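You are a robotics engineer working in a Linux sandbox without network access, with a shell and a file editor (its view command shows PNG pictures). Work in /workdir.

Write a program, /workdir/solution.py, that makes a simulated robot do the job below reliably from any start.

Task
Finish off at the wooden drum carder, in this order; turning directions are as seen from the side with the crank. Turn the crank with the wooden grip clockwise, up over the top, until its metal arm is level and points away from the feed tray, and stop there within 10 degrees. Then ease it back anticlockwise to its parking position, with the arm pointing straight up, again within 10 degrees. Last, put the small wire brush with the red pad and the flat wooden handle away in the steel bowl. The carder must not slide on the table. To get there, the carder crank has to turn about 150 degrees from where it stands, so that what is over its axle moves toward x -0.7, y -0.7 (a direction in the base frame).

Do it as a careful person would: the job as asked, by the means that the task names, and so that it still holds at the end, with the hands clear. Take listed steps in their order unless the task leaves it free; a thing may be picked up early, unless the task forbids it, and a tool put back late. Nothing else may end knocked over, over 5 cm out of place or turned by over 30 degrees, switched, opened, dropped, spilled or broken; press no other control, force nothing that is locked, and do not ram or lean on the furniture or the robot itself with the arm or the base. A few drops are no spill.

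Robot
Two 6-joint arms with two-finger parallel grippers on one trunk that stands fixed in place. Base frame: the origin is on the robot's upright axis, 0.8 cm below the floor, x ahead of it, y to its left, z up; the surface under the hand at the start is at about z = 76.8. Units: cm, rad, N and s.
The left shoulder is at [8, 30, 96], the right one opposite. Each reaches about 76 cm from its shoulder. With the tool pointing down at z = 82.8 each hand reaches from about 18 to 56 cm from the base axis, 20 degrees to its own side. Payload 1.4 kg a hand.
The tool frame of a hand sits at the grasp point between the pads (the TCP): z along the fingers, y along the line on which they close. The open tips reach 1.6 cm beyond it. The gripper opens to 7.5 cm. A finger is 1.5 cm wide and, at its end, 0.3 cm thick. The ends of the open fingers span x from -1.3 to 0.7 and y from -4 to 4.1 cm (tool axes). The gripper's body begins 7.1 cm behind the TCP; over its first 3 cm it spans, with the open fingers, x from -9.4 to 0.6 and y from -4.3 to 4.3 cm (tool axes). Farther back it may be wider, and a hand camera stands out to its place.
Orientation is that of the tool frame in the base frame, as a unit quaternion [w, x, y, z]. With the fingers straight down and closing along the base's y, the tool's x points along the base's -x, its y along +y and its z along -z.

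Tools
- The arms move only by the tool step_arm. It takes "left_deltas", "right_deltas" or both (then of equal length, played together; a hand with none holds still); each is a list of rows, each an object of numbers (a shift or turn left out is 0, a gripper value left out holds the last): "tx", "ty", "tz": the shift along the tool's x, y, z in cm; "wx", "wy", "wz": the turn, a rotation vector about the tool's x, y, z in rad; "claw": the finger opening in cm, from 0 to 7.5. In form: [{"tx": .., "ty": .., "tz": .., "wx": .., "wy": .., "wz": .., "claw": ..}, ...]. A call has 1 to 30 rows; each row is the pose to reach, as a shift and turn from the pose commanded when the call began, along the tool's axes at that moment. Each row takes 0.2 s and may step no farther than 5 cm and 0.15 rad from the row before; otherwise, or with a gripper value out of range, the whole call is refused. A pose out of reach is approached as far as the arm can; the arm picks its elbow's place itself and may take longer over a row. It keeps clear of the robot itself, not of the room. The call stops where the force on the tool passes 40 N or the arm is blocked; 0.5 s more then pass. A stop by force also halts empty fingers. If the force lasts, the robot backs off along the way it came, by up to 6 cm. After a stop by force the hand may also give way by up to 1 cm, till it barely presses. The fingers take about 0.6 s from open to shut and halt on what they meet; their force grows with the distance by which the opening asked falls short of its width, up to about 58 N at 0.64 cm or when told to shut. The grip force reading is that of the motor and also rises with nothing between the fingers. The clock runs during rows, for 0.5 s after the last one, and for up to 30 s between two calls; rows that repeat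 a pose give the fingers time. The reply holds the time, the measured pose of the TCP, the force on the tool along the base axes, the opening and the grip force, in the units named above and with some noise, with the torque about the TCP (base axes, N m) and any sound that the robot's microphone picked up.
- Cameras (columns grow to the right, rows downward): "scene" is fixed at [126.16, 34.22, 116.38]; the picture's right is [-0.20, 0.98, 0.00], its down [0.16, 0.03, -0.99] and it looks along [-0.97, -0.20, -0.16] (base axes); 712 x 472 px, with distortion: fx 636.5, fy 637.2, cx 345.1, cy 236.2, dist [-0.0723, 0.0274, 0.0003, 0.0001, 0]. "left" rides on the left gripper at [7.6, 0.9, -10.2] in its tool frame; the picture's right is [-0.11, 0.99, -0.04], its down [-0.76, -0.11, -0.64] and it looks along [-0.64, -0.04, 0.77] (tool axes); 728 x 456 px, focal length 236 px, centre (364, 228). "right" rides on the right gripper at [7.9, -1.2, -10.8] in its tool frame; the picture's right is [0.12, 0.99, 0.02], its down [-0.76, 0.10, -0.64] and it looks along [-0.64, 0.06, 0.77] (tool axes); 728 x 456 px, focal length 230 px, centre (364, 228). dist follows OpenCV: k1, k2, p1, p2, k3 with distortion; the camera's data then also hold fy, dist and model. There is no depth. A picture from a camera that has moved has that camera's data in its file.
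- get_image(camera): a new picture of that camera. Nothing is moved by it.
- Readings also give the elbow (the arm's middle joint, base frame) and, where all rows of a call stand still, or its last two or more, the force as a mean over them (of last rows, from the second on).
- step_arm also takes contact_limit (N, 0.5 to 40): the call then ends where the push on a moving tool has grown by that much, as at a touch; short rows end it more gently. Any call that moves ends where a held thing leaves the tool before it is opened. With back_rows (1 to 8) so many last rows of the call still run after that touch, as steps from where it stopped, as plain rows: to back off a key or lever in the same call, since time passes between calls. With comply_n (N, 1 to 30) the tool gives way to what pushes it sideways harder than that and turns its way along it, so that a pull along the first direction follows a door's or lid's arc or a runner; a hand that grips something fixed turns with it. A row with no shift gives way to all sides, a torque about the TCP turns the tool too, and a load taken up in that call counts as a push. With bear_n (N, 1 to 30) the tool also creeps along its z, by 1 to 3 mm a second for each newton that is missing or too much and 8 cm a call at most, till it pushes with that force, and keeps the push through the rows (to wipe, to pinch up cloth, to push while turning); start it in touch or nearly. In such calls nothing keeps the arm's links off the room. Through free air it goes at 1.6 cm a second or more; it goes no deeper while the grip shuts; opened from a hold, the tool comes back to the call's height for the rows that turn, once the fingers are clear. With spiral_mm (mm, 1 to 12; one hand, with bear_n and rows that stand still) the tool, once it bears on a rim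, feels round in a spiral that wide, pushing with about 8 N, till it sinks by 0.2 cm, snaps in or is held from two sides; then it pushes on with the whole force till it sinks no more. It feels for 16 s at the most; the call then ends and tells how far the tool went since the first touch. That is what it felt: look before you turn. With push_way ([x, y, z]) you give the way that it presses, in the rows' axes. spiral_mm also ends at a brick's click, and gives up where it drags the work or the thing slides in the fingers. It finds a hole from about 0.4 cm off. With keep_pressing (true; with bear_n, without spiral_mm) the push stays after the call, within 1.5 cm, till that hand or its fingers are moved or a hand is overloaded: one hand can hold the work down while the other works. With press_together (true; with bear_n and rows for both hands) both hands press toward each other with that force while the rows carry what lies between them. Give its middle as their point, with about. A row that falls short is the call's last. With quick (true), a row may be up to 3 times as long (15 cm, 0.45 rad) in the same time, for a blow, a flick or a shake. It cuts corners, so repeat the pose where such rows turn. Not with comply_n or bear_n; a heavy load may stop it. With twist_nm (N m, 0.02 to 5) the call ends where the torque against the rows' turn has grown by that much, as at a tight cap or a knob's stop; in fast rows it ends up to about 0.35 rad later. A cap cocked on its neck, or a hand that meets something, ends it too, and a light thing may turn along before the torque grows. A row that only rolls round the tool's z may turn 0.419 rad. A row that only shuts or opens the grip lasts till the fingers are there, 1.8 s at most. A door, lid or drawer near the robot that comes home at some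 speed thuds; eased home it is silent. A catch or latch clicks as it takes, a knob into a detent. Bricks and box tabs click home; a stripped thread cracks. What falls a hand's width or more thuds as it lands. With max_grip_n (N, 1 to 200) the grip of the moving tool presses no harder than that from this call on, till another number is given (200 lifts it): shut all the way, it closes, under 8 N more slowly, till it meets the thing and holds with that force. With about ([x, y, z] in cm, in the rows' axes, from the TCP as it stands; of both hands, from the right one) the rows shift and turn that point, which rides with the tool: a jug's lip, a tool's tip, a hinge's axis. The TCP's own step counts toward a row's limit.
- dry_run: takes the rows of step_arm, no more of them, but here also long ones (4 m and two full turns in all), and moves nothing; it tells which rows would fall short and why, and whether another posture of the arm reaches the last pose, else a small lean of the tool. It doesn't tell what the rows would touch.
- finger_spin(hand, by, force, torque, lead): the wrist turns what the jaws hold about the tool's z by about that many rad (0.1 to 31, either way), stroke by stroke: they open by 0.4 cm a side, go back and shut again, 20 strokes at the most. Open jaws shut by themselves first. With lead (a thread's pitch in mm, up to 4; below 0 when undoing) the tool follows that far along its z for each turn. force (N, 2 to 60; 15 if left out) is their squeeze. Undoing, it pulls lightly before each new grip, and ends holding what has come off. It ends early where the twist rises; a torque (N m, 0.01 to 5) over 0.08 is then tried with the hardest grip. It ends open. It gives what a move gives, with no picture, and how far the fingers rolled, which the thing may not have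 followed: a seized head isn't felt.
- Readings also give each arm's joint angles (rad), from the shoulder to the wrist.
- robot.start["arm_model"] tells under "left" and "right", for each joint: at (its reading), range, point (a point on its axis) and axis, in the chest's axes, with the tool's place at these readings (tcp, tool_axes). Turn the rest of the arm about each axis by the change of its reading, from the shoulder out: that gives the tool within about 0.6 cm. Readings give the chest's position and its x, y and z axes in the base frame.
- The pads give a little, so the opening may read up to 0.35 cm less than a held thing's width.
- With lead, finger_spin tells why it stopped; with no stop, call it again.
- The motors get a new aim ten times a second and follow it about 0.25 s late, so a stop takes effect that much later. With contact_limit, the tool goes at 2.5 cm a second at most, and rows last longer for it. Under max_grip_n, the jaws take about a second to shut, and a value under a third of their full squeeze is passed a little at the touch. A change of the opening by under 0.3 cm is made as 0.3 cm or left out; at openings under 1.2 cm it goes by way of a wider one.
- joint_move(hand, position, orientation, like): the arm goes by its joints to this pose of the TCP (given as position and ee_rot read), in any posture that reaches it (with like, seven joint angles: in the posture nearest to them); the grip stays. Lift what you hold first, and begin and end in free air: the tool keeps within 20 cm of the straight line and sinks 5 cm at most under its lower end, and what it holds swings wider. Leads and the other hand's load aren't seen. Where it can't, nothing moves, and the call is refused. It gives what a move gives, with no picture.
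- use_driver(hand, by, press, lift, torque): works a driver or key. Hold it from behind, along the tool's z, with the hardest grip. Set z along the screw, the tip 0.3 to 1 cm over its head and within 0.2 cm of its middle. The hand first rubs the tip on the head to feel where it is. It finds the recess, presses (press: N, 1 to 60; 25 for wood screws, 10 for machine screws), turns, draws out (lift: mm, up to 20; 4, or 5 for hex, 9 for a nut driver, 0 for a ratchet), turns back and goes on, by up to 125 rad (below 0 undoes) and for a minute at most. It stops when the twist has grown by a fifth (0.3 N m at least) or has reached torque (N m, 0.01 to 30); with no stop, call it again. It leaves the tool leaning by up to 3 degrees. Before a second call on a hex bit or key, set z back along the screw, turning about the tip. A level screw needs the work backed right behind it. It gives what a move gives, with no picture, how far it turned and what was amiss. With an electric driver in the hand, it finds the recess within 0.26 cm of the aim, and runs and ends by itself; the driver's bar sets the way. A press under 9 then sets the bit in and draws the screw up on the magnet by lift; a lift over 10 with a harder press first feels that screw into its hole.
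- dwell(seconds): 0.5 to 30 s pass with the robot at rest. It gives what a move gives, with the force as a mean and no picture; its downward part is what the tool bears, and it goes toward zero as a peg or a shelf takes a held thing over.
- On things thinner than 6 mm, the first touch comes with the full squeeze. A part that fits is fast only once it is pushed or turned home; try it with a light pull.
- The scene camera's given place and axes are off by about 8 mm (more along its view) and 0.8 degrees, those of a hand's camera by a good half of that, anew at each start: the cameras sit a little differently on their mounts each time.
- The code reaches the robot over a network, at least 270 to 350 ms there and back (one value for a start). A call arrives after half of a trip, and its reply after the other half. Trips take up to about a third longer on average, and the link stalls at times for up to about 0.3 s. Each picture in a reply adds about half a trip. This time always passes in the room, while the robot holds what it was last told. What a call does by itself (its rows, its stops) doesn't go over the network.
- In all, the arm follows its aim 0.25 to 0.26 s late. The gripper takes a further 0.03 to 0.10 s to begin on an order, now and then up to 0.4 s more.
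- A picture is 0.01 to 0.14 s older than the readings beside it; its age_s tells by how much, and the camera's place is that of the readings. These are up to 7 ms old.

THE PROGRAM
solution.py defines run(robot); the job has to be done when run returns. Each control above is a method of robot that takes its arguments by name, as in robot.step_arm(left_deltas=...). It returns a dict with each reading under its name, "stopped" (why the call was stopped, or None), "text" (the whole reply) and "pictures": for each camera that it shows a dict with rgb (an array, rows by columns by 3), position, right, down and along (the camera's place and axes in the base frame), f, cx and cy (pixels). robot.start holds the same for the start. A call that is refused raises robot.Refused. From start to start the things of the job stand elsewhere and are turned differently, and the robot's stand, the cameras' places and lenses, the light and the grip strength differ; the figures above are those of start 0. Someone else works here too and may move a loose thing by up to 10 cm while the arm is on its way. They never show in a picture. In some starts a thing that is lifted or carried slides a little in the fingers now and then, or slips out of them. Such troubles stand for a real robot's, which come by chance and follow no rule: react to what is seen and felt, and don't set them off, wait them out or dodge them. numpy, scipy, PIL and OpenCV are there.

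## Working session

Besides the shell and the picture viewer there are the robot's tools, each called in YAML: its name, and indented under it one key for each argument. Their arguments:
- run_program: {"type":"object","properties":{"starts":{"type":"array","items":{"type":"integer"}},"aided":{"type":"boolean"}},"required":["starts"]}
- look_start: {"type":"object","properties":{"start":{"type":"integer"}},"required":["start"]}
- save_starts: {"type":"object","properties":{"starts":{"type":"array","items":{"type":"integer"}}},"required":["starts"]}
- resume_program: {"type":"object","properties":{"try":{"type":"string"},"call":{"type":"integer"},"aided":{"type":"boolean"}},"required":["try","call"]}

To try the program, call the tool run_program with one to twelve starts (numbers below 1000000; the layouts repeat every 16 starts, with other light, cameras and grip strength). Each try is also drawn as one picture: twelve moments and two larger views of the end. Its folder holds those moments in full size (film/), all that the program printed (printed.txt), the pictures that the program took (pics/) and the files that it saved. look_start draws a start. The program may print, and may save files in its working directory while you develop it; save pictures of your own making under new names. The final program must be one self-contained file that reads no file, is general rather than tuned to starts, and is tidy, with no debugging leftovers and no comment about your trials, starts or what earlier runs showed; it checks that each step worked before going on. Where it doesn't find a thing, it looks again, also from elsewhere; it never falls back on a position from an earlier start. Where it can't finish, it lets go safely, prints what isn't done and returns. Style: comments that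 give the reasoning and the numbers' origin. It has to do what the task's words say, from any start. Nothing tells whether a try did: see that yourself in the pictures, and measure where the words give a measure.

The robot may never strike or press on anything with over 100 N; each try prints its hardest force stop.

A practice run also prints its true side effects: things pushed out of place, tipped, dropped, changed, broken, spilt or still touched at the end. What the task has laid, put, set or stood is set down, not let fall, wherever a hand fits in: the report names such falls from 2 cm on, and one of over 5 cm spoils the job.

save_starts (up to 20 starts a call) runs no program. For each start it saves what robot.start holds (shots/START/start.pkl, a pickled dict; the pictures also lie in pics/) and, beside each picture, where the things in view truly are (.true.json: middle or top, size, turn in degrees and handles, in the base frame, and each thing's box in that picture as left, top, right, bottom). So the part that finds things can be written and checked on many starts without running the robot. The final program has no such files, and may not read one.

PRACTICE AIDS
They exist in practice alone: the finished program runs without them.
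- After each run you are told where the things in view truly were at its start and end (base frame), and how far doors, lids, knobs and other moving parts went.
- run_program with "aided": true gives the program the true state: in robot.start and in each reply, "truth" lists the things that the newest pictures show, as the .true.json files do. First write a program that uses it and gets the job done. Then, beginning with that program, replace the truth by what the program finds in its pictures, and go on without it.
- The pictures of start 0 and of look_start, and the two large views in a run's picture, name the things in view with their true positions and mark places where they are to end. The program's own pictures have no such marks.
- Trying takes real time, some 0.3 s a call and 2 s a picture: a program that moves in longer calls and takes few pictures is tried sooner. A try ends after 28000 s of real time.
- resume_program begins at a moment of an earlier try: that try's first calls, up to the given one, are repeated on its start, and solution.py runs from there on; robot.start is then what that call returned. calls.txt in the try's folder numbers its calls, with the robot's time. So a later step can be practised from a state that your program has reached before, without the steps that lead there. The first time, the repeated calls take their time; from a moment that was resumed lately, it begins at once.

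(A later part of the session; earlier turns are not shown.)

```bash
cd /workdir; cat > summ.py <<'E'
import json,pickle,sys,numpy as np
for s in range(20):
    T={}
    for c in ('scene','left','right'):
        for t in json.load(open(f'shots/{s}/pics/000_{c}.true.json'))['things']:
            T[t['name']]=t
    d=pickle.load(open(f'shots/{s}/start.pkl','rb'))
    print('==',s,'scene',d['pictures']['scene']['position'],d['pictures']['scene']['along'],d['pictures']['scene']['f'],d['pictures']['scene']['rgb'].shape,d['left_position'],d['right_position'])
    for n,t in T.items():
        print('   ',n,{k:v for k,v in t.items() if k not in('name','box','shut_open','moves')})
E
python3 summ.py
```

```text
== 0 scene [126.16  34.22 116.38] [-0.9664 -0.1986 -0.1631] 636.5 (472, 712, 3) [39.72, 29.7, 88.38] [39.86, -29.9, 88.41]
    carder crank {'centre': [66.7, -0.7, 91.6], 'handles': [[66.2, 6.8, 94.5]], 'axis': [0.73, -0.68, 0.0], 'pivot': [65.2, -2.3, 90.3], 'now': -100.0}
    wire flick brush {'centre': [42.2, 8.6, 78.1], 'size': [21.5, 5.2, 2.7], 'yaw': -148.0, 'tilt': 0, 'foot_top_z': [76.8, 79.5]}
    steel mixing bowl {'centre': [58.2, 26.3, 81.5], 'size': [19.5, 19.2, 9.4], 'yaw': -148.0, 'tilt': 0, 'foot_top_z': [76.8, 86.2]}
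    doffer pin {'centre': [33.0, -39.5, 77.7], 'size': [25.3, 2.7, 2.7], 'yaw': 10.0, 'tilt': 5, 'foot_top_z': [75.5, 79.8]}
    white packing brush {'centre': [55.0, -29.8, 79.6], 'size': [37.5, 5.1, 5.9], 'yaw': -60.0, 'tilt': 0, 'foot_top_z': [76.6, 82.5]}
    flat screwdriver {'centre': [26.7, -55.5, 78.4], 'size': [22.4, 3.5, 3.2], 'yaw': 4.0, 'tilt': 0, 'foot_top_z': [76.8, 80.0], 'handles': [[20.4, -55.9, 78.4]]}
    wooden crank grip {'centre': [66.0, 6.9, 94.5], 'axis': [0.73, -0.68, 0.0], 'pivot': [66.5, 6.5, 94.5], 'now': -0.0}
    carding drum {'centre': [75.6, -11.8, 90.3], 'axis': [0.73, -0.68, 0.0], 'pivot': [75.4, -11.8, 90.3], 'now': -100.0}
== 1 scene [116.99   6.24 121.31] [-0.9698 -0.0356 -0.2415] 611.7 (472, 712, 3) [39.53, 30.01, 88.89] [39.38, -30.07, 88.51]
    carder crank {'centre': [57.6, -17.3, 91.0], 'handles': [[57.8, -9.8, 93.9]], 'axis': [0.66, -0.75, 0.0], 'pivot': [55.9, -18.7, 89.7], 'now': -100.0}
    wire flick brush {'centre': [34.2, -4.7, 77.5], 'size': [21.5, 5.2, 2.7], 'yaw': -138.0, 'tilt': 0, 'foot_top_z': [76.2, 78.9]}
    steel mixing bowl {'centre': [52.2, 9.0, 80.9], 'size': [19.5, 19.2, 9.4], 'yaw': -143.0, 'tilt': 0, 'foot_top_z': [76.2, 85.6]}
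    white packing brush {'centre': [43.2, -42.9, 79.0], 'size': [37.5, 5.1, 5.9], 'yaw': -43.0, 'tilt': 0, 'foot_top_z': [76.0, 81.9]}
    carding drum {'centre': [65.3, -29.3, 89.7], 'axis': [0.66, -0.75, 0.0], 'pivot': [65.2, -29.3, 89.7], 'now': -100.0}
    doffer pin {'centre': [33.0, -53.3, 77.1], 'size': [24.7, 2.7, 2.7], 'yaw': -21.0, 'tilt': 5, 'foot_top_z': [75.0, 79.1]}
    wooden crank grip {'centre': [57.7, -9.6, 93.9], 'axis': [0.66, -0.75, 0.0], 'pivot': [58.2, -10.1, 93.9], 'now': -0.0}
    idler pulley {'centre': [67.3, -46.0, 89.7], 'axis': [0.66, -0.75, 0.0], 'pivot': [67.3, -46.0, 89.7], 'now': 95.9}
    drum carder {'centre': [76.3, -20.8, 88.0], 'size': [58.0, 26.9, 23.5], 'yaw': -139.0, 'tilt': 0, 'foot_top_z': [76.2, 99.7]}
    small carding roller {'centre': [79.6, -22.2, 90.7], 'axis': [0.66, -0.75, 0.0], 'pivot': [76.8, -19.0, 90.7], 'now': 26.8}
== 2 scene [124.51  11.87 124.23] [-0.953  -0.0852 -0.2907] 611.7 (472, 712, 3) [39.81, 30.05, 88.53] [39.7, -30.12, 88.41]
    carder crank {'centre': [67.7, -11.3, 90.7], 'handles': [[67.9, -3.8, 93.7]], 'axis': [0.67, -0.75, 0.0], 'pivot': [66.1, -12.8, 89.4], 'now': -100.0}
    wire flick brush {'centre': [43.0, 1.4, 77.3], 'size': [21.5, 5.2, 2.7], 'yaw': -119.0, 'tilt': 0, 'foot_top_z': [75.9, 78.6]}
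    steel mixing bowl {'centre': [60.6, 14.6, 80.6], 'size': [19.5, 19.2, 9.4], 'yaw': -155.0, 'tilt': 0, 'foot_top_z': [75.9, 85.3]}
    doffer pin {'centre': [38.7, -45.4, 76.8], 'size': [23.9, 2.6, 2.6], 'yaw': 0.0, 'tilt': 5, 'foot_top_z': [74.7, 78.8]}
    white packing brush {'centre': [54.3, -38.6, 78.7], 'size': [37.5, 5.1, 5.9], 'yaw': -70.0, 'tilt': 0, 'foot_top_z': [75.8, 81.6]}
    carding drum {'centre': [75.5, -23.2, 89.4], 'axis': [0.67, -0.75, 0.0], 'pivot': [75.4, -23.2, 89.4], 'now': -100.0}
    wooden crank grip {'centre': [67.8, -3.6, 93.7], 'axis': [0.67, -0.75, 0.0], 'pivot': [68.2, -4.1, 93.7], 'now': -0.0}
    flat screwdriver {'centre': [15.2, -62.2, 77.6], 'size': [23.2, 3.7, 3.3], 'yaw': -117.0, 'tilt': 0, 'foot_top_z': [75.9, 79.3], 'handles': [[18.2, -56.4, 77.5]]}
== 3 scene [108.61  36.72 121.82] [-0.8725 -0.4121 -0.2625] 614.4 (472, 712, 3) [39.59, 29.93, 89.16] [39.98, -30.08, 88.94]
    carder crank {'centre': [58.7, -11.9, 91.3], 'handles': [[57.8, -4.4, 94.2]], 'axis': [0.76, -0.65, 0.0], 'pivot': [57.2, -13.6, 90.0], 'now': -100.0}
    wire flick brush {'centre': [33.7, -2.2, 77.8], 'size': [21.5, 5.2, 2.7], 'yaw': -122.0, 'tilt': 0, 'foot_top_z': [76.5, 79.2]}
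    steel mixing bowl {'centre': [48.3, 14.3, 81.2], 'size': [19.5, 19.2, 9.4], 'yaw': -145.0, 'tilt': 0, 'foot_top_z': [76.5, 85.8]}
    white packing brush {'centre': [46.9, -39.8, 79.2], 'size': [37.5, 5.1, 5.9], 'yaw': -28.0, 'tilt': 0, 'foot_top_z': [76.3, 82.2]}
    doffer pin {'centre': [30.3, -48.7, 77.4], 'size': [25.1, 2.7, 2.7], 'yaw': -2.0, 'tilt': 5, 'foot_top_z': [75.2, 79.5]}
    carding drum {'centre': [67.9, -22.7, 89.9], 'axis': [0.76, -0.65, 0.0], 'pivot': [67.8, -22.7, 90.0], 'now': -100.0}
    wooden crank grip {'centre': [57.7, -4.3, 94.2], 'axis': [0.76, -0.65, 0.0], 'pivot': [58.2, -4.7, 94.2], 'now': -0.0}
    drum carder {'centre': [77.7, -12.8, 88.2], 'size': [58.0, 26.9, 23.5], 'yaw': -131.0, 'tilt': 0, 'foot_top_z': [76.5, 100.0]}
    small carding roller {'centre': [81.1, -13.7, 91.0], 'axis': [0.76, -0.65, 0.0], 'pivot': [77.9, -11.0, 91.0], 'now': 26.8}
== 4 scene [139.36  55.12 134.48] [-0.8422 -0.4477 -0.3004] 617.8 (472, 712, 3) [39.61, 29.76, 88.67] [39.74, -30.24, 88.3]
    carder crank {'centre': [62.2, -13.4, 91.6], 'handles': [[61.8, -5.9, 94.5]], 'axis': [0.71, -0.7, 0.0], 'pivot': [60.6, -15.0, 90.3], 'now': -100.0}
    wire flick brush {'centre': [38.3, -3.3, 78.1], 'size': [21.5, 5.2, 2.7], 'yaw': -134.0, 'tilt': 0, 'foot_top_z': [76.8, 79.5]}
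    steel mixing bowl {'centre': [55.3, 13.1, 81.5], 'size': [19.5, 19.2, 9.4], 'yaw': -141.0, 'tilt': 0, 'foot_top_z': [76.8, 86.2]}
    doffer pin {'centre': [38.5, -48.8, 77.7], 'size': [25.0, 2.7, 2.7], 'yaw': -31.0, 'tilt': 6, 'foot_top_z': [75.5, 79.8]}
    white packing brush {'centre': [49.0, -40.8, 79.5], 'size': [37.5, 5.1, 5.9], 'yaw': -58.0, 'tilt': 0, 'foot_top_z': [76.6, 82.5]}
    carding drum {'centre': [70.8, -24.7, 90.3], 'axis': [0.71, -0.7, 0.0], 'pivot': [70.6, -24.8, 90.3], 'now': -100.0}
    wooden crank grip {'centre': [61.7, -5.7, 94.5], 'axis': [0.71, -0.7, 0.0], 'pivot': [62.2, -6.2, 94.5], 'now': -0.0}
    idler pulley {'centre': [74.1, -41.2, 90.3], 'axis': [0.71, -0.7, 0.0], 'pivot': [74.0, -41.2, 90.3], 'now': 95.9}
    drum carder {'centre': [81.1, -15.4, 88.5], 'size': [58.0, 26.9, 23.5], 'yaw': -134.0, 'tilt': 0, 'foot_top_z': [76.8, 100.3]}
== 5 scene [114.49   4.75 124.47] [-0.9527 -0.0543 -0.299 ] 649.3 (472, 712, 3) [39.79, 29.91, 88.53] [39.61, -30.03, 88.43]
    carder crank {'centre': [56.5, -21.4, 90.6], 'handles': [[57.0, -13.9, 93.5]], 'axis': [0.63, -0.77, 0.0], 'pivot': [54.8, -22.8, 89.3], 'now': -100.0}
    wire flick brush {'centre': [33.1, -9.3, 77.1], 'size': [21.5, 5.2, 2.7], 'yaw': -137.0, 'tilt': 0, 'foot_top_z': [75.8, 78.5]}
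    steel mixing bowl {'centre': [51.8, 5.2, 80.5], 'size': [19.5, 19.2, 9.4], 'yaw': -154.0, 'tilt': 0, 'foot_top_z': [75.8, 85.2]}
    wooden crank grip {'centre': [56.9, -13.8, 93.5], 'axis': [0.63, -0.77, 0.0], 'pivot': [57.3, -14.3, 93.5], 'now': -0.0}
    white packing brush {'centre': [39.9, -47.7, 78.5], 'size': [37.5, 5.1, 5.9], 'yaw': -49.0, 'tilt': 0, 'foot_top_z': [75.6, 81.5]}
    carding drum {'centre': [63.8, -33.6, 89.3], 'axis': [0.63, -0.77, 0.0], 'pivot': [63.6, -33.6, 89.3], 'now': -100.0}
    idler pulley {'centre': [65.2, -50.4, 89.3], 'axis': [0.63, -0.77, 0.0], 'pivot': [65.2, -50.4, 89.3], 'now': 95.9}
    drum carder {'centre': [75.1, -25.5, 87.5], 'size': [58.0, 26.9, 23.5], 'yaw': -141.0, 'tilt': 0, 'foot_top_z': [75.8, 99.3]}
    small carding roller {'centre': [78.3, -27.0, 90.3], 'axis': [0.63, -0.77, 0.0], 'pivot': [75.6, -23.8, 90.3], 'now': 26.8}
== 6 scene [152.49  29.58 138.86] [-0.9246 -0.1805 -0.3356] 630.2 (472, 712, 3) [39.81, 30.19, 88.5] [39.69, -29.98, 88.4]
    carder crank {'centre': [62.9, -10.4, 90.6], 'handles': [[63.2, -2.9, 93.5]], 'axis': [0.66, -0.75, 0.0], 'pivot': [61.3, -11.9, 89.3], 'now': -100.0}
    wire flick brush {'centre': [39.7, 0.9, 77.1], 'size': [21.5, 5.2, 2.7], 'yaw': -133.0, 'tilt': 0, 'foot_top_z': [75.8, 78.5]}
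    steel mixing bowl {'centre': [56.3, 17.3, 80.5], 'size': [19.5, 19.2, 9.4], 'yaw': -150.0, 'tilt': 0, 'foot_top_z': [75.8, 85.2]}
    white packing brush {'centre': [47.2, -37.9, 78.6], 'size': [37.5, 5.1, 5.9], 'yaw': -85.0, 'tilt': 0, 'foot_top_z': [75.6, 81.5]}
    doffer pin {'centre': [28.3, -43.4, 76.6], 'size': [24.2, 2.6, 2.6], 'yaw': -73.0, 'tilt': 5, 'foot_top_z': [74.6, 78.7]}
    carding drum {'centre': [70.6, -22.4, 89.3], 'axis': [0.66, -0.75, 0.0], 'pivot': [70.4, -22.4, 89.3], 'now': -100.0}
    idler pulley {'centre': [72.5, -39.1, 89.3], 'axis': [0.66, -0.75, 0.0], 'pivot': [72.5, -39.1, 89.3], 'now': 95.9}
    wooden crank grip {'centre': [63.1, -2.8, 93.5], 'axis': [0.66, -0.75, 0.0], 'pivot': [63.5, -3.2, 93.5], 'now': -0.0}
    flat screwdriver {'centre': [11.7, -52.7, 77.3], 'size': [20.9, 3.3, 3.0], 'yaw': -38.0, 'tilt': 0, 'foot_top_z': [75.8, 78.8], 'handles': [[7.1, -49.0, 77.3]]}
== 7 scene [124.62  12.69 121.7 ] [-0.9589 -0.1066 -0.2629] 617.8 (472, 712, 3) [39.35, 30.05, 89.12] [39.8, -29.96, 88.41]
    carder crank {'centre': [65.7, -13.6, 90.5], 'handles': [[66.2, -6.1, 93.4]], 'axis': [0.63, -0.77, 0.0], 'pivot': [64.0, -15.0, 89.2], 'now': -100.0}
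    wire flick brush {'centre': [41.3, 0.5, 77.0], 'size': [21.5, 5.2, 2.7], 'yaw': -131.0, 'tilt': 0, 'foot_top_z': [75.7, 78.4]}
    steel mixing bowl {'centre': [60.5, 13.7, 80.4], 'size': [19.5, 19.2, 9.4], 'yaw': -130.0, 'tilt': 0, 'foot_top_z': [75.7, 85.1]}
    doffer pin {'centre': [28.4, -49.1, 76.6], 'size': [26.3, 2.8, 2.8], 'yaw': -111.0, 'tilt': 5, 'foot_top_z': [74.4, 78.8]}
    white packing brush {'centre': [50.8, -39.0, 78.4], 'size': [37.5, 5.1, 5.9], 'yaw': -39.0, 'tilt': 0, 'foot_top_z': [75.5, 81.4]}
    carding drum {'centre': [73.0, -25.8, 89.2], 'axis': [0.63, -0.77, 0.0], 'pivot': [72.8, -25.8, 89.2], 'now': -100.0}
    wooden crank grip {'centre': [66.1, -6.0, 93.4], 'axis': [0.63, -0.77, 0.0], 'pivot': [66.5, -6.5, 93.4], 'now': -0.0}
== 8 scene [116.64   6.92 125.43] [-0.9469 -0.1051 -0.3039] 605.6 (472, 712, 3) [39.81, 30.05, 88.52] [39.7, -30.3, 88.46]
    carder crank {'centre': [58.2, -26.5, 90.5], 'handles': [[58.7, -19.0, 93.5]], 'axis': [0.63, -0.77, 0.0], 'pivot': [56.5, -27.9, 89.2], 'now': -100.0}
    wire flick brush {'centre': [34.4, -14.0, 77.1], 'size': [21.5, 5.2, 2.7], 'yaw': -136.0, 'tilt': 0, 'foot_top_z': [75.7, 78.4]}
    steel mixing bowl {'centre': [51.6, 1.0, 80.4], 'size': [19.5, 19.2, 9.4], 'yaw': -149.0, 'tilt': 0, 'foot_top_z': [75.7, 85.1]}
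    wooden crank grip {'centre': [58.6, -18.8, 93.5], 'axis': [0.63, -0.77, 0.0], 'pivot': [59.0, -19.3, 93.5], 'now': -0.0}
    carding drum {'centre': [65.5, -38.7, 89.2], 'axis': [0.63, -0.77, 0.0], 'pivot': [65.3, -38.7, 89.2], 'now': -100.0}
    white packing brush {'centre': [42.8, -52.4, 78.5], 'size': [37.5, 5.1, 5.9], 'yaw': -42.0, 'tilt': 0, 'foot_top_z': [75.6, 81.5]}
    doffer pin {'centre': [20.7, -57.2, 76.7], 'size': [25.9, 2.8, 2.8], 'yaw': -55.0, 'tilt': 5, 'foot_top_z': [74.5, 78.8]}
    drum carder {'centre': [76.8, -30.6, 87.5], 'size': [58.0, 26.9, 23.5], 'yaw': -141.0, 'tilt': 0, 'foot_top_z': [75.7, 99.3]}
    idler pulley {'centre': [66.9, -55.5, 89.2], 'axis': [0.63, -0.77, 0.0], 'pivot': [66.9, -55.5, 89.2], 'now': 95.9}
    small carding roller {'centre': [80.0, -32.1, 90.3], 'axis': [0.63, -0.77, 0.0], 'pivot': [77.3, -28.9, 90.3], 'now': 26.8}
== 9 scene [120.15  21.44 118.62] [-0.9668 -0.1627 -0.1971] 630.2 (472, 712, 3) [39.65, 29.95, 88.6] [39.78, -30.19, 88.45]
    carder crank {'centre': [63.9, -8.7, 91.5], 'handles': [[63.1, -1.2, 94.4]], 'axis': [0.75, -0.66, 0.0], 'pivot': [62.4, -10.4, 90.2], 'now': -100.0}
    wire flick brush {'centre': [39.4, -0.2, 78.0], 'size': [21.5, 5.2, 2.7], 'yaw': -121.0, 'tilt': 0, 'foot_top_z': [76.7, 79.4]}
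    steel mixing bowl {'centre': [54.8, 16.5, 81.4], 'size': [19.5, 19.2, 9.4], 'yaw': -121.0, 'tilt': 0, 'foot_top_z': [76.7, 86.1]}
    doffer pin {'centre': [34.5, -45.0, 77.5], 'size': [23.9, 2.6, 2.6], 'yaw': -32.0, 'tilt': 5, 'foot_top_z': [75.5, 79.5]}
    white packing brush {'centre': [52.0, -36.5, 79.5], 'size': [37.5, 5.1, 5.9], 'yaw': -38.0, 'tilt': 0, 'foot_top_z': [76.5, 82.4]}
    carding drum {'centre': [73.0, -19.6, 90.2], 'axis': [0.75, -0.66, 0.0], 'pivot': [72.9, -19.7, 90.2], 'now': -100.0}
    wooden crank grip {'centre': [63.0, -1.1, 94.4], 'axis': [0.75, -0.66, 0.0], 'pivot': [63.5, -1.6, 94.4], 'now': -0.0}
== 10 scene [132.14  61.18 131.37] [-0.8092 -0.5159 -0.2812] 611.7 (472, 712, 3) [39.81, 29.92, 88.55] [39.74, -30.06, 88.43]
    carder crank {'centre': [60.7, -13.1, 90.6], 'handles': [[59.8, -5.6, 93.6]], 'axis': [0.76, -0.65, 0.0], 'pivot': [59.3, -14.8, 89.4], 'now': -100.0}
    wire flick brush {'centre': [35.8, -4.8, 77.2], 'size': [21.5, 5.2, 2.7], 'yaw': -128.0, 'tilt': 0, 'foot_top_z': [75.9, 78.6]}
    steel mixing bowl {'centre': [51.2, 11.8, 80.5], 'size': [19.5, 19.2, 9.4], 'yaw': -148.0, 'tilt': 0, 'foot_top_z': [75.9, 85.2]}
    white packing brush {'centre': [50.9, -42.4, 78.6], 'size': [37.5, 5.1, 5.9], 'yaw': -19.0, 'tilt': 0, 'foot_top_z': [75.7, 81.6]}
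    doffer pin {'centre': [41.1, -57.4, 76.8], 'size': [25.9, 2.8, 2.8], 'yaw': -1.0, 'tilt': 5, 'foot_top_z': [74.6, 79.0]}
    carding drum {'centre': [70.1, -23.8, 89.3], 'axis': [0.76, -0.65, 0.0], 'pivot': [70.0, -23.8, 89.4], 'now': -100.0}
    wooden crank grip {'centre': [59.7, -5.5, 93.6], 'axis': [0.76, -0.65, 0.0], 'pivot': [60.2, -5.9, 93.6], 'now': -0.0}
    idler pulley {'centre': [74.6, -40.0, 89.4], 'axis': [0.76, -0.65, 0.0], 'pivot': [74.6, -40.0, 89.4], 'now': 95.9}
    drum carder {'centre': [79.8, -13.8, 87.6], 'size': [58.0, 26.9, 23.5], 'yaw': -130.0, 'tilt': 0, 'foot_top_z': [75.9, 99.4]}
== 11 scene [112.29  45.96 130.  ] [-0.8475 -0.3631 -0.3872] 617.8 (472, 712, 3) [39.37, 29.96, 88.89] [39.78, -30.22, 88.44]
    carder crank {'centre': [64.7, 2.0, 90.0], 'handles': [[63.7, 9.5, 93.0]], 'axis': [0.78, -0.63, 0.0], 'pivot': [63.3, 0.3, 88.7], 'now': -100.0}
    wire flick brush {'centre': [39.8, 9.1, 76.6], 'size': [21.5, 5.2, 2.7], 'yaw': -125.0, 'tilt': 0, 'foot_top_z': [75.2, 77.9]}
    steel mixing bowl {'centre': [53.6, 27.5, 79.9], 'size': [19.5, 19.2, 9.4], 'yaw': -138.0, 'tilt': 0, 'foot_top_z': [75.2, 84.6]}
    doffer pin {'centre': [40.9, -33.1, 76.1], 'size': [26.8, 2.9, 2.9], 'yaw': -43.0, 'tilt': 5, 'foot_top_z': [73.9, 78.4]}
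    white packing brush {'centre': [55.3, -26.9, 78.0], 'size': [37.5, 5.1, 5.9], 'yaw': -37.0, 'tilt': 0, 'foot_top_z': [75.0, 80.9]}
    wooden crank grip {'centre': [63.5, 9.6, 93.0], 'axis': [0.78, -0.63, 0.0], 'pivot': [64.0, 9.1, 93.0], 'now': -0.0}
    flat screwdriver {'centre': [23.8, -58.8, 76.8], 'size': [21.9, 3.5, 3.1], 'yaw': -10.0, 'tilt': 0, 'foot_top_z': [75.2, 78.4], 'handles': [[17.8, -57.7, 76.7]]}
    carding drum {'centre': [74.4, -8.4, 88.7], 'axis': [0.78, -0.63, 0.0], 'pivot': [74.2, -8.5, 88.7], 'now': -100.0}
== 12 scene [146.58  35.84 139.24] [-0.8938 -0.2825 -0.3482] 636.5 (472, 712, 3) [39.71, 29.75, 88.51] [39.4, -29.94, 88.35]
    carder crank {'centre': [62.7, -12.8, 90.7], 'handles': [[62.7, -5.3, 93.7]], 'axis': [0.69, -0.72, 0.0], 'pivot': [61.1, -14.3, 89.4], 'now': -100.0}
    wire flick brush {'centre': [37.4, -1.8, 77.3], 'size': [21.5, 5.2, 2.7], 'yaw': -129.0, 'tilt': 0, 'foot_top_z': [75.9, 78.6]}
    steel mixing bowl {'centre': [55.7, 14.3, 80.6], 'size': [19.5, 19.2, 9.4], 'yaw': -132.0, 'tilt': 0, 'foot_top_z': [75.9, 85.3]}
    doffer pin {'centre': [29.0, -54.5, 76.8], 'size': [24.8, 2.7, 2.7], 'yaw': -111.0, 'tilt': 5, 'foot_top_z': [74.7, 78.9]}
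    white packing brush {'centre': [49.4, -41.2, 78.7], 'size': [37.5, 5.1, 5.9], 'yaw': -63.0, 'tilt': 0, 'foot_top_z': [75.8, 81.7]}
    carding drum {'centre': [70.9, -24.4, 89.4], 'axis': [0.69, -0.72, 0.0], 'pivot': [70.8, -24.5, 89.4], 'now': -100.0}
    wooden crank grip {'centre': [62.5, -5.2, 93.7], 'axis': [0.69, -0.72, 0.0], 'pivot': [63.0, -5.6, 93.7], 'now': -0.0}
    idler pulley {'centre': [73.6, -41.1, 89.4], 'axis': [0.69, -0.72, 0.0], 'pivot': [73.6, -41.0, 89.4], 'now': 95.9}
    flat screwdriver {'centre': [13.3, -57.5, 77.5], 'size': [21.3, 3.4, 3.1], 'yaw': -53.0, 'tilt': 0, 'foot_top_z': [75.9, 79.0], 'handles': [[9.7, -52.7, 77.4]]}
    drum carder {'centre': [81.6, -15.5, 87.7], 'size': [58.0, 26.9, 23.5], 'yaw': -136.0, 'tilt': 0, 'foot_top_z': [75.9, 99.5]}
    belt tension pulley {'centre': [83.5, -31.6, 80.6], 'axis': [0.69, -0.72, 0.0], 'pivot': [83.5, -31.6, 80.6], 'now': 142.4}
== 13 scene [116.56  12.62 127.39] [-0.9487 -0.0567 -0.3109] 630.2 (472, 712, 3) [39.84, 30.35, 88.5] [39.64, -30.34, 88.39]
    carder crank {'centre': [61.6, -9.0, 91.7], 'handles': [[60.4, -1.6, 94.6]], 'axis': [0.78, -0.62, 0.0], 'pivot': [60.2, -10.8, 90.4], 'now': -100.0}
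    wire flick brush {'centre': [36.6, -1.0, 78.2], 'size': [21.5, 5.2, 2.7], 'yaw': -146.0, 'tilt': 0, 'foot_top_z': [76.9, 79.6]}
    steel mixing bowl {'centre': [52.1, 15.6, 81.6], 'size': [19.5, 19.2, 9.4], 'yaw': -137.0, 'tilt': 0, 'foot_top_z': [76.9, 86.3]}
    doffer pin {'centre': [35.9, -52.5, 77.7], 'size': [23.9, 2.6, 2.6], 'yaw': -92.0, 'tilt': 5, 'foot_top_z': [75.7, 79.7]}
    white packing brush {'centre': [50.8, -39.0, 79.7], 'size': [37.5, 5.1, 5.9], 'yaw': -65.0, 'tilt': 0, 'foot_top_z': [76.7, 82.6]}
    carding drum {'centre': [71.3, -19.4, 90.4], 'axis': [0.78, -0.62, 0.0], 'pivot': [71.1, -19.5, 90.4], 'now': -100.0}
    wooden crank grip {'centre': [60.3, -1.5, 94.6], 'axis': [0.78, -0.62, 0.0], 'pivot': [60.8, -1.9, 94.6], 'now': -0.0}
    flat screwdriver {'centre': [23.4, -62.6, 78.4], 'size': [21.4, 3.4, 3.1], 'yaw': -74.0, 'tilt': 0, 'foot_top_z': [76.9, 80.0], 'handles': [[21.8, -56.8, 78.4]]}
== 14 scene [142.61  36.59 144.06] [-0.8741 -0.2942 -0.3865] 636.5 (472, 712, 3) [39.84, 29.83, 88.58] [39.89, -29.95, 88.41]
    carder crank {'centre': [62.5, -16.2, 91.7], 'handles': [[62.2, -8.7, 94.7]], 'axis': [0.71, -0.7, 0.0], 'pivot': [61.0, -17.8, 90.4], 'now': -100.0}
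    wire flick brush {'centre': [38.0, -5.4, 78.3], 'size': [21.5, 5.2, 2.7], 'yaw': -148.0, 'tilt': 0, 'foot_top_z': [76.9, 79.6]}
    steel mixing bowl {'centre': [55.2, 10.8, 81.6], 'size': [19.5, 19.2, 9.4], 'yaw': -144.0, 'tilt': 0, 'foot_top_z': [76.9, 86.3]}
    white packing brush {'centre': [50.0, -43.9, 79.7], 'size': [37.5, 5.1, 5.9], 'yaw': -24.0, 'tilt': 0, 'foot_top_z': [76.8, 82.7]}
    doffer pin {'centre': [39.3, -54.6, 77.8], 'size': [25.2, 2.7, 2.7], 'yaw': -7.0, 'tilt': 5, 'foot_top_z': [75.7, 80.0]}
    wooden crank grip {'centre': [62.1, -8.6, 94.7], 'axis': [0.71, -0.7, 0.0], 'pivot': [62.5, -9.1, 94.7], 'now': -0.0}
    carding drum {'centre': [71.1, -27.6, 90.4], 'axis': [0.71, -0.7, 0.0], 'pivot': [71.0, -27.6, 90.4], 'now': -100.0}
    idler pulley {'centre': [74.4, -44.1, 90.4], 'axis': [0.71, -0.7, 0.0], 'pivot': [74.3, -44.1, 90.4], 'now': 95.9}
    drum carder {'centre': [81.5, -18.3, 88.7], 'size': [58.0, 26.9, 23.5], 'yaw': -134.0, 'tilt': 0, 'foot_top_z': [76.9, 100.5]}
    belt tension pulley {'centre': [84.0, -34.3, 81.6], 'axis': [0.71, -0.7, 0.0], 'pivot': [83.9, -34.3, 81.6], 'now': 142.4}
== 15 scene [148.96  47.34 133.77] [-0.8844 -0.3593 -0.2979] 636.5 (472, 712, 3) [39.37, 30.08, 89.12] [39.67, -30.29, 88.46]
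    carder crank {'centre': [67.5, -5.0, 90.8], 'handles': [[66.8, 2.5, 93.8]], 'axis': [0.74, -0.67, 0.0], 'pivot': [66.0, -6.6, 89.6], 'now': -100.0}
    wire flick brush {'centre': [42.3, 3.6, 77.4], 'size': [21.5, 5.2, 2.7], 'yaw': -122.0, 'tilt': 0, 'foot_top_z': [76.1, 78.8]}
    steel mixing bowl {'centre': [58.9, 19.4, 80.7], 'size': [19.5, 19.2, 9.4], 'yaw': -126.0, 'tilt': 0, 'foot_top_z': [76.1, 85.4]}
    doffer pin {'centre': [38.7, -40.0, 77.0], 'size': [26.3, 2.8, 2.8], 'yaw': -21.0, 'tilt': 5, 'foot_top_z': [74.8, 79.2]}
    white packing brush {'centre': [55.0, -33.2, 78.8], 'size': [37.5, 5.1, 5.9], 'yaw': -42.0, 'tilt': 0, 'foot_top_z': [75.9, 81.8]}
    flat screwdriver {'centre': [21.2, -55.0, 77.7], 'size': [22.9, 3.6, 3.3], 'yaw': -91.0, 'tilt': 0, 'foot_top_z': [76.1, 79.4], 'handles': [[21.2, -48.6, 77.7]]}
    wooden crank grip {'centre': [66.7, 2.6, 93.8], 'axis': [0.74, -0.67, 0.0], 'pivot': [67.2, 2.2, 93.8], 'now': -0.0}
    carding drum {'centre': [76.6, -15.9, 89.5], 'axis': [0.74, -0.67, 0.0], 'pivot': [76.4, -16.0, 89.6], 'now': -100.0}
    idler pulley {'centre': [80.6, -32.3, 89.6], 'axis': [0.74, -0.67, 0.0], 'pivot': [80.5, -32.3, 89.6], 'now': 95.9}
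== 16 scene [154.75  51.2  130.82] [-0.922  -0.2952 -0.2508] 624.0 (472, 712, 3) [39.74, 30.06, 88.5] [39.83, -30.1, 88.43]
    carder crank {'centre': [66.7, -0.7, 91.6], 'handles': [[66.2, 6.8, 94.5]], 'axis': [0.73, -0.68, 0.0], 'pivot': [65.2, -2.3, 90.3], 'now': -100.0}
    wire flick brush {'centre': [42.2, 8.6, 78.1], 'size': [21.5, 5.2, 2.7], 'yaw': -148.0, 'tilt': 0, 'foot_top_z': [76.8, 79.5]}
    steel mixing bowl {'centre': [58.2, 26.3, 81.5], 'size': [19.5, 19.2, 9.4], 'yaw': -148.0, 'tilt': 0, 'foot_top_z': [76.8, 86.2]}
    doffer pin {'centre': [33.0, -39.5, 77.7], 'size': [25.3, 2.7, 2.7], 'yaw': 10.0, 'tilt': 5, 'foot_top_z': [75.5, 79.8]}
    white packing brush {'centre': [55.0, -29.8, 79.6], 'size': [37.5, 5.1, 5.9], 'yaw': -60.0, 'tilt': 0, 'foot_top_z': [76.6, 82.5]}
    flat screwdriver {'centre': [26.7, -55.5, 78.4], 'size': [22.4, 3.5, 3.2], 'yaw': 4.0, 'tilt': 0, 'foot_top_z': [76.8, 80.0], 'handles': [[20.4, -55.9, 78.4]]}
    wooden crank grip {'centre': [66.0, 6.9, 94.5], 'axis': [0.73, -0.68, 0.0], 'pivot': [66.5, 6.5, 94.5], 'now': -0.0}
    idler pulley {'centre': [79.3, -28.2, 90.3], 'axis': [0.73, -0.68, 0.0], 'pivot': [79.3, -28.2, 90.3], 'now': 95.9}
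    carding drum {'centre': [75.6, -11.8, 90.3], 'axis': [0.73, -0.68, 0.0], 'pivot': [75.4, -11.8, 90.3], 'now': -100.0}
== 17 scene [112.9   15.66 129.25] [-0.9153 -0.1715 -0.3645] 630.2 (472, 712, 3) [39.36, 29.99, 88.78] [39.34, -29.97, 88.44]
    carder crank {'centre': [57.6, -17.3, 91.0], 'handles': [[57.8, -9.8, 93.9]], 'axis': [0.66, -0.75, 0.0], 'pivot': [55.9, -18.7, 89.7], 'now': -100.0}
    wire flick brush {'centre': [34.2, -4.7, 77.5], 'size': [21.5, 5.2, 2.7], 'yaw': -138.0, 'tilt': 0, 'foot_top_z': [76.2, 78.9]}
    steel mixing bowl {'centre': [52.2, 9.0, 80.9], 'size': [19.5, 19.2, 9.4], 'yaw': -143.0, 'tilt': 0, 'foot_top_z': [76.2, 85.6]}
    white packing brush {'centre': [43.2, -42.9, 79.0], 'size': [37.5, 5.1, 5.9], 'yaw': -43.0, 'tilt': 0, 'foot_top_z': [76.0, 81.9]}
    carding drum {'centre': [65.3, -29.3, 89.7], 'axis': [0.66, -0.75, 0.0], 'pivot': [65.2, -29.3, 89.7], 'now': -100.0}
    doffer pin {'centre': [33.0, -53.3, 77.1], 'size': [24.7, 2.7, 2.7], 'yaw': -21.0, 'tilt': 5, 'foot_top_z': [75.0, 79.1]}
    wooden crank grip {'centre': [57.7, -9.6, 93.9], 'axis': [0.66, -0.75, 0.0], 'pivot': [58.2, -10.1, 93.9], 'now': -0.0}
    idler pulley {'centre': [67.3, -46.0, 89.7], 'axis': [0.66, -0.75, 0.0], 'pivot': [67.3, -46.0, 89.7], 'now': 95.9}
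    drum carder {'centre': [76.3, -20.8, 88.0], 'size': [58.0, 26.9, 23.5], 'yaw': -139.0, 'tilt': 0, 'foot_top_z': [76.2, 99.7]}
    small carding roller {'centre': [79.6, -22.2, 90.7], 'axis': [0.66, -0.75, 0.0], 'pivot': [76.8, -19.0, 90.7], 'now': 26.8}
== 18 scene [154.17  17.75 143.61] [-0.9157 -0.1212 -0.3832] 611.7 (472, 712, 3) [39.75, 30.03, 88.48] [39.72, -30.01, 88.43]
    carder crank {'centre': [67.7, -11.3, 90.7], 'handles': [[67.9, -3.8, 93.7]], 'axis': [0.67, -0.75, 0.0], 'pivot': [66.1, -12.8, 89.4], 'now': -100.0}
    wire flick brush {'centre': [43.0, 1.4, 77.3], 'size': [21.5, 5.2, 2.7], 'yaw': -119.0, 'tilt': 0, 'foot_top_z': [75.9, 78.6]}
    steel mixing bowl {'centre': [60.6, 14.6, 80.6], 'size': [19.5, 19.2, 9.4], 'yaw': -155.0, 'tilt': 0, 'foot_top_z': [75.9, 85.3]}
    doffer pin {'centre': [38.7, -45.4, 76.8], 'size': [23.9, 2.6, 2.6], 'yaw': 0.0, 'tilt': 5, 'foot_top_z': [74.7, 78.8]}
    white packing brush {'centre': [54.3, -38.6, 78.7], 'size': [37.5, 5.1, 5.9], 'yaw': -70.0, 'tilt': 0, 'foot_top_z': [75.8, 81.6]}
    carding drum {'centre': [75.5, -23.2, 89.4], 'axis': [0.67, -0.75, 0.0], 'pivot': [75.4, -23.2, 89.4], 'now': -100.0}
    wooden crank grip {'centre': [67.8, -3.6, 93.7], 'axis': [0.67, -0.75, 0.0], 'pivot': [68.2, -4.1, 93.7], 'now': -0.0}
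    idler pulley {'centre': [77.7, -39.9, 89.4], 'axis': [0.67, -0.75, 0.0], 'pivot': [77.7, -39.9, 89.4], 'now': 95.9}
    flat screwdriver {'centre': [15.2, -62.2, 77.6], 'size': [23.2, 3.7, 3.3], 'yaw': -117.0, 'tilt': 0, 'foot_top_z': [75.9, 79.3], 'handles': [[18.2, -56.4, 77.5]]}
== 19 scene [111.02  23.01 129.99] [-0.898  -0.2509 -0.3614] 630.2 (472, 712, 3) [39.59, 30.15, 89.24] [40.11, -29.95, 88.99]
    carder crank {'centre': [58.7, -11.9, 91.3], 'handles': [[57.8, -4.4, 94.2]], 'axis': [0.76, -0.65, 0.0], 'pivot': [57.2, -13.6, 90.0], 'now': -100.0}
    wire flick brush {'centre': [33.7, -2.2, 77.8], 'size': [21.5, 5.2, 2.7], 'yaw': -122.0, 'tilt': 0, 'foot_top_z': [76.5, 79.2]}
    steel mixing bowl {'centre': [48.3, 14.3, 81.2], 'size': [19.5, 19.2, 9.4], 'yaw': -145.0, 'tilt': 0, 'foot_top_z': [76.5, 85.8]}
    white packing brush {'centre': [46.9, -39.8, 79.2], 'size': [37.5, 5.1, 5.9], 'yaw': -28.0, 'tilt': 0, 'foot_top_z': [76.3, 82.2]}
    doffer pin {'centre': [30.3, -48.7, 77.4], 'size': [25.1, 2.7, 2.7], 'yaw': -2.0, 'tilt': 5, 'foot_top_z': [75.2, 79.5]}
    carding drum {'centre': [67.9, -22.7, 89.9], 'axis': [0.76, -0.65, 0.0], 'pivot': [67.8, -22.7, 90.0], 'now': -100.0}
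    wooden crank grip {'centre': [57.7, -4.3, 94.2], 'axis': [0.76, -0.65, 0.0], 'pivot': [58.2, -4.7, 94.2], 'now': -0.0}
    drum carder {'centre': [77.7, -12.8, 88.2], 'size': [58.0, 26.9, 23.5], 'yaw': -131.0, 'tilt': 0, 'foot_top_z': [76.5, 100.0]}
    small carding roller {'centre': [81.1, -13.7, 91.0], 'axis': [0.76, -0.65, 0.0], 'pivot': [77.9, -11.0, 91.0], 'now': 26.8}
```

```bash
cd /workdir; mkdir -p v; cat > sheet.py <<'E'
import sys,pickle,numpy as np,cv2
from PIL import Image
for g in range(4):
    rows=[]
    for s in range(g*4,g*4+4):
        d=pickle.load(open(f'shots/{s}/start.pkl','rb'))
        r=[cv2.resize(d['pictures'][c]['rgb'],(640,410)) for c in ('scene','left','right')]
        r[1]=r[1][::-1,::-1];r[2]=r[2][::-1,::-1]
        im=np.ascontiguousarray(np.hstack(r));cv2.putText(im,str(s),(10,30),0,1,(255,255,0),2)
        rows.append(im)
    Image.fromarray(np.vstack(rows)).save(f'v/sheet{g}.png')
E
python3 sheet.py
```

```text
(no output)
```

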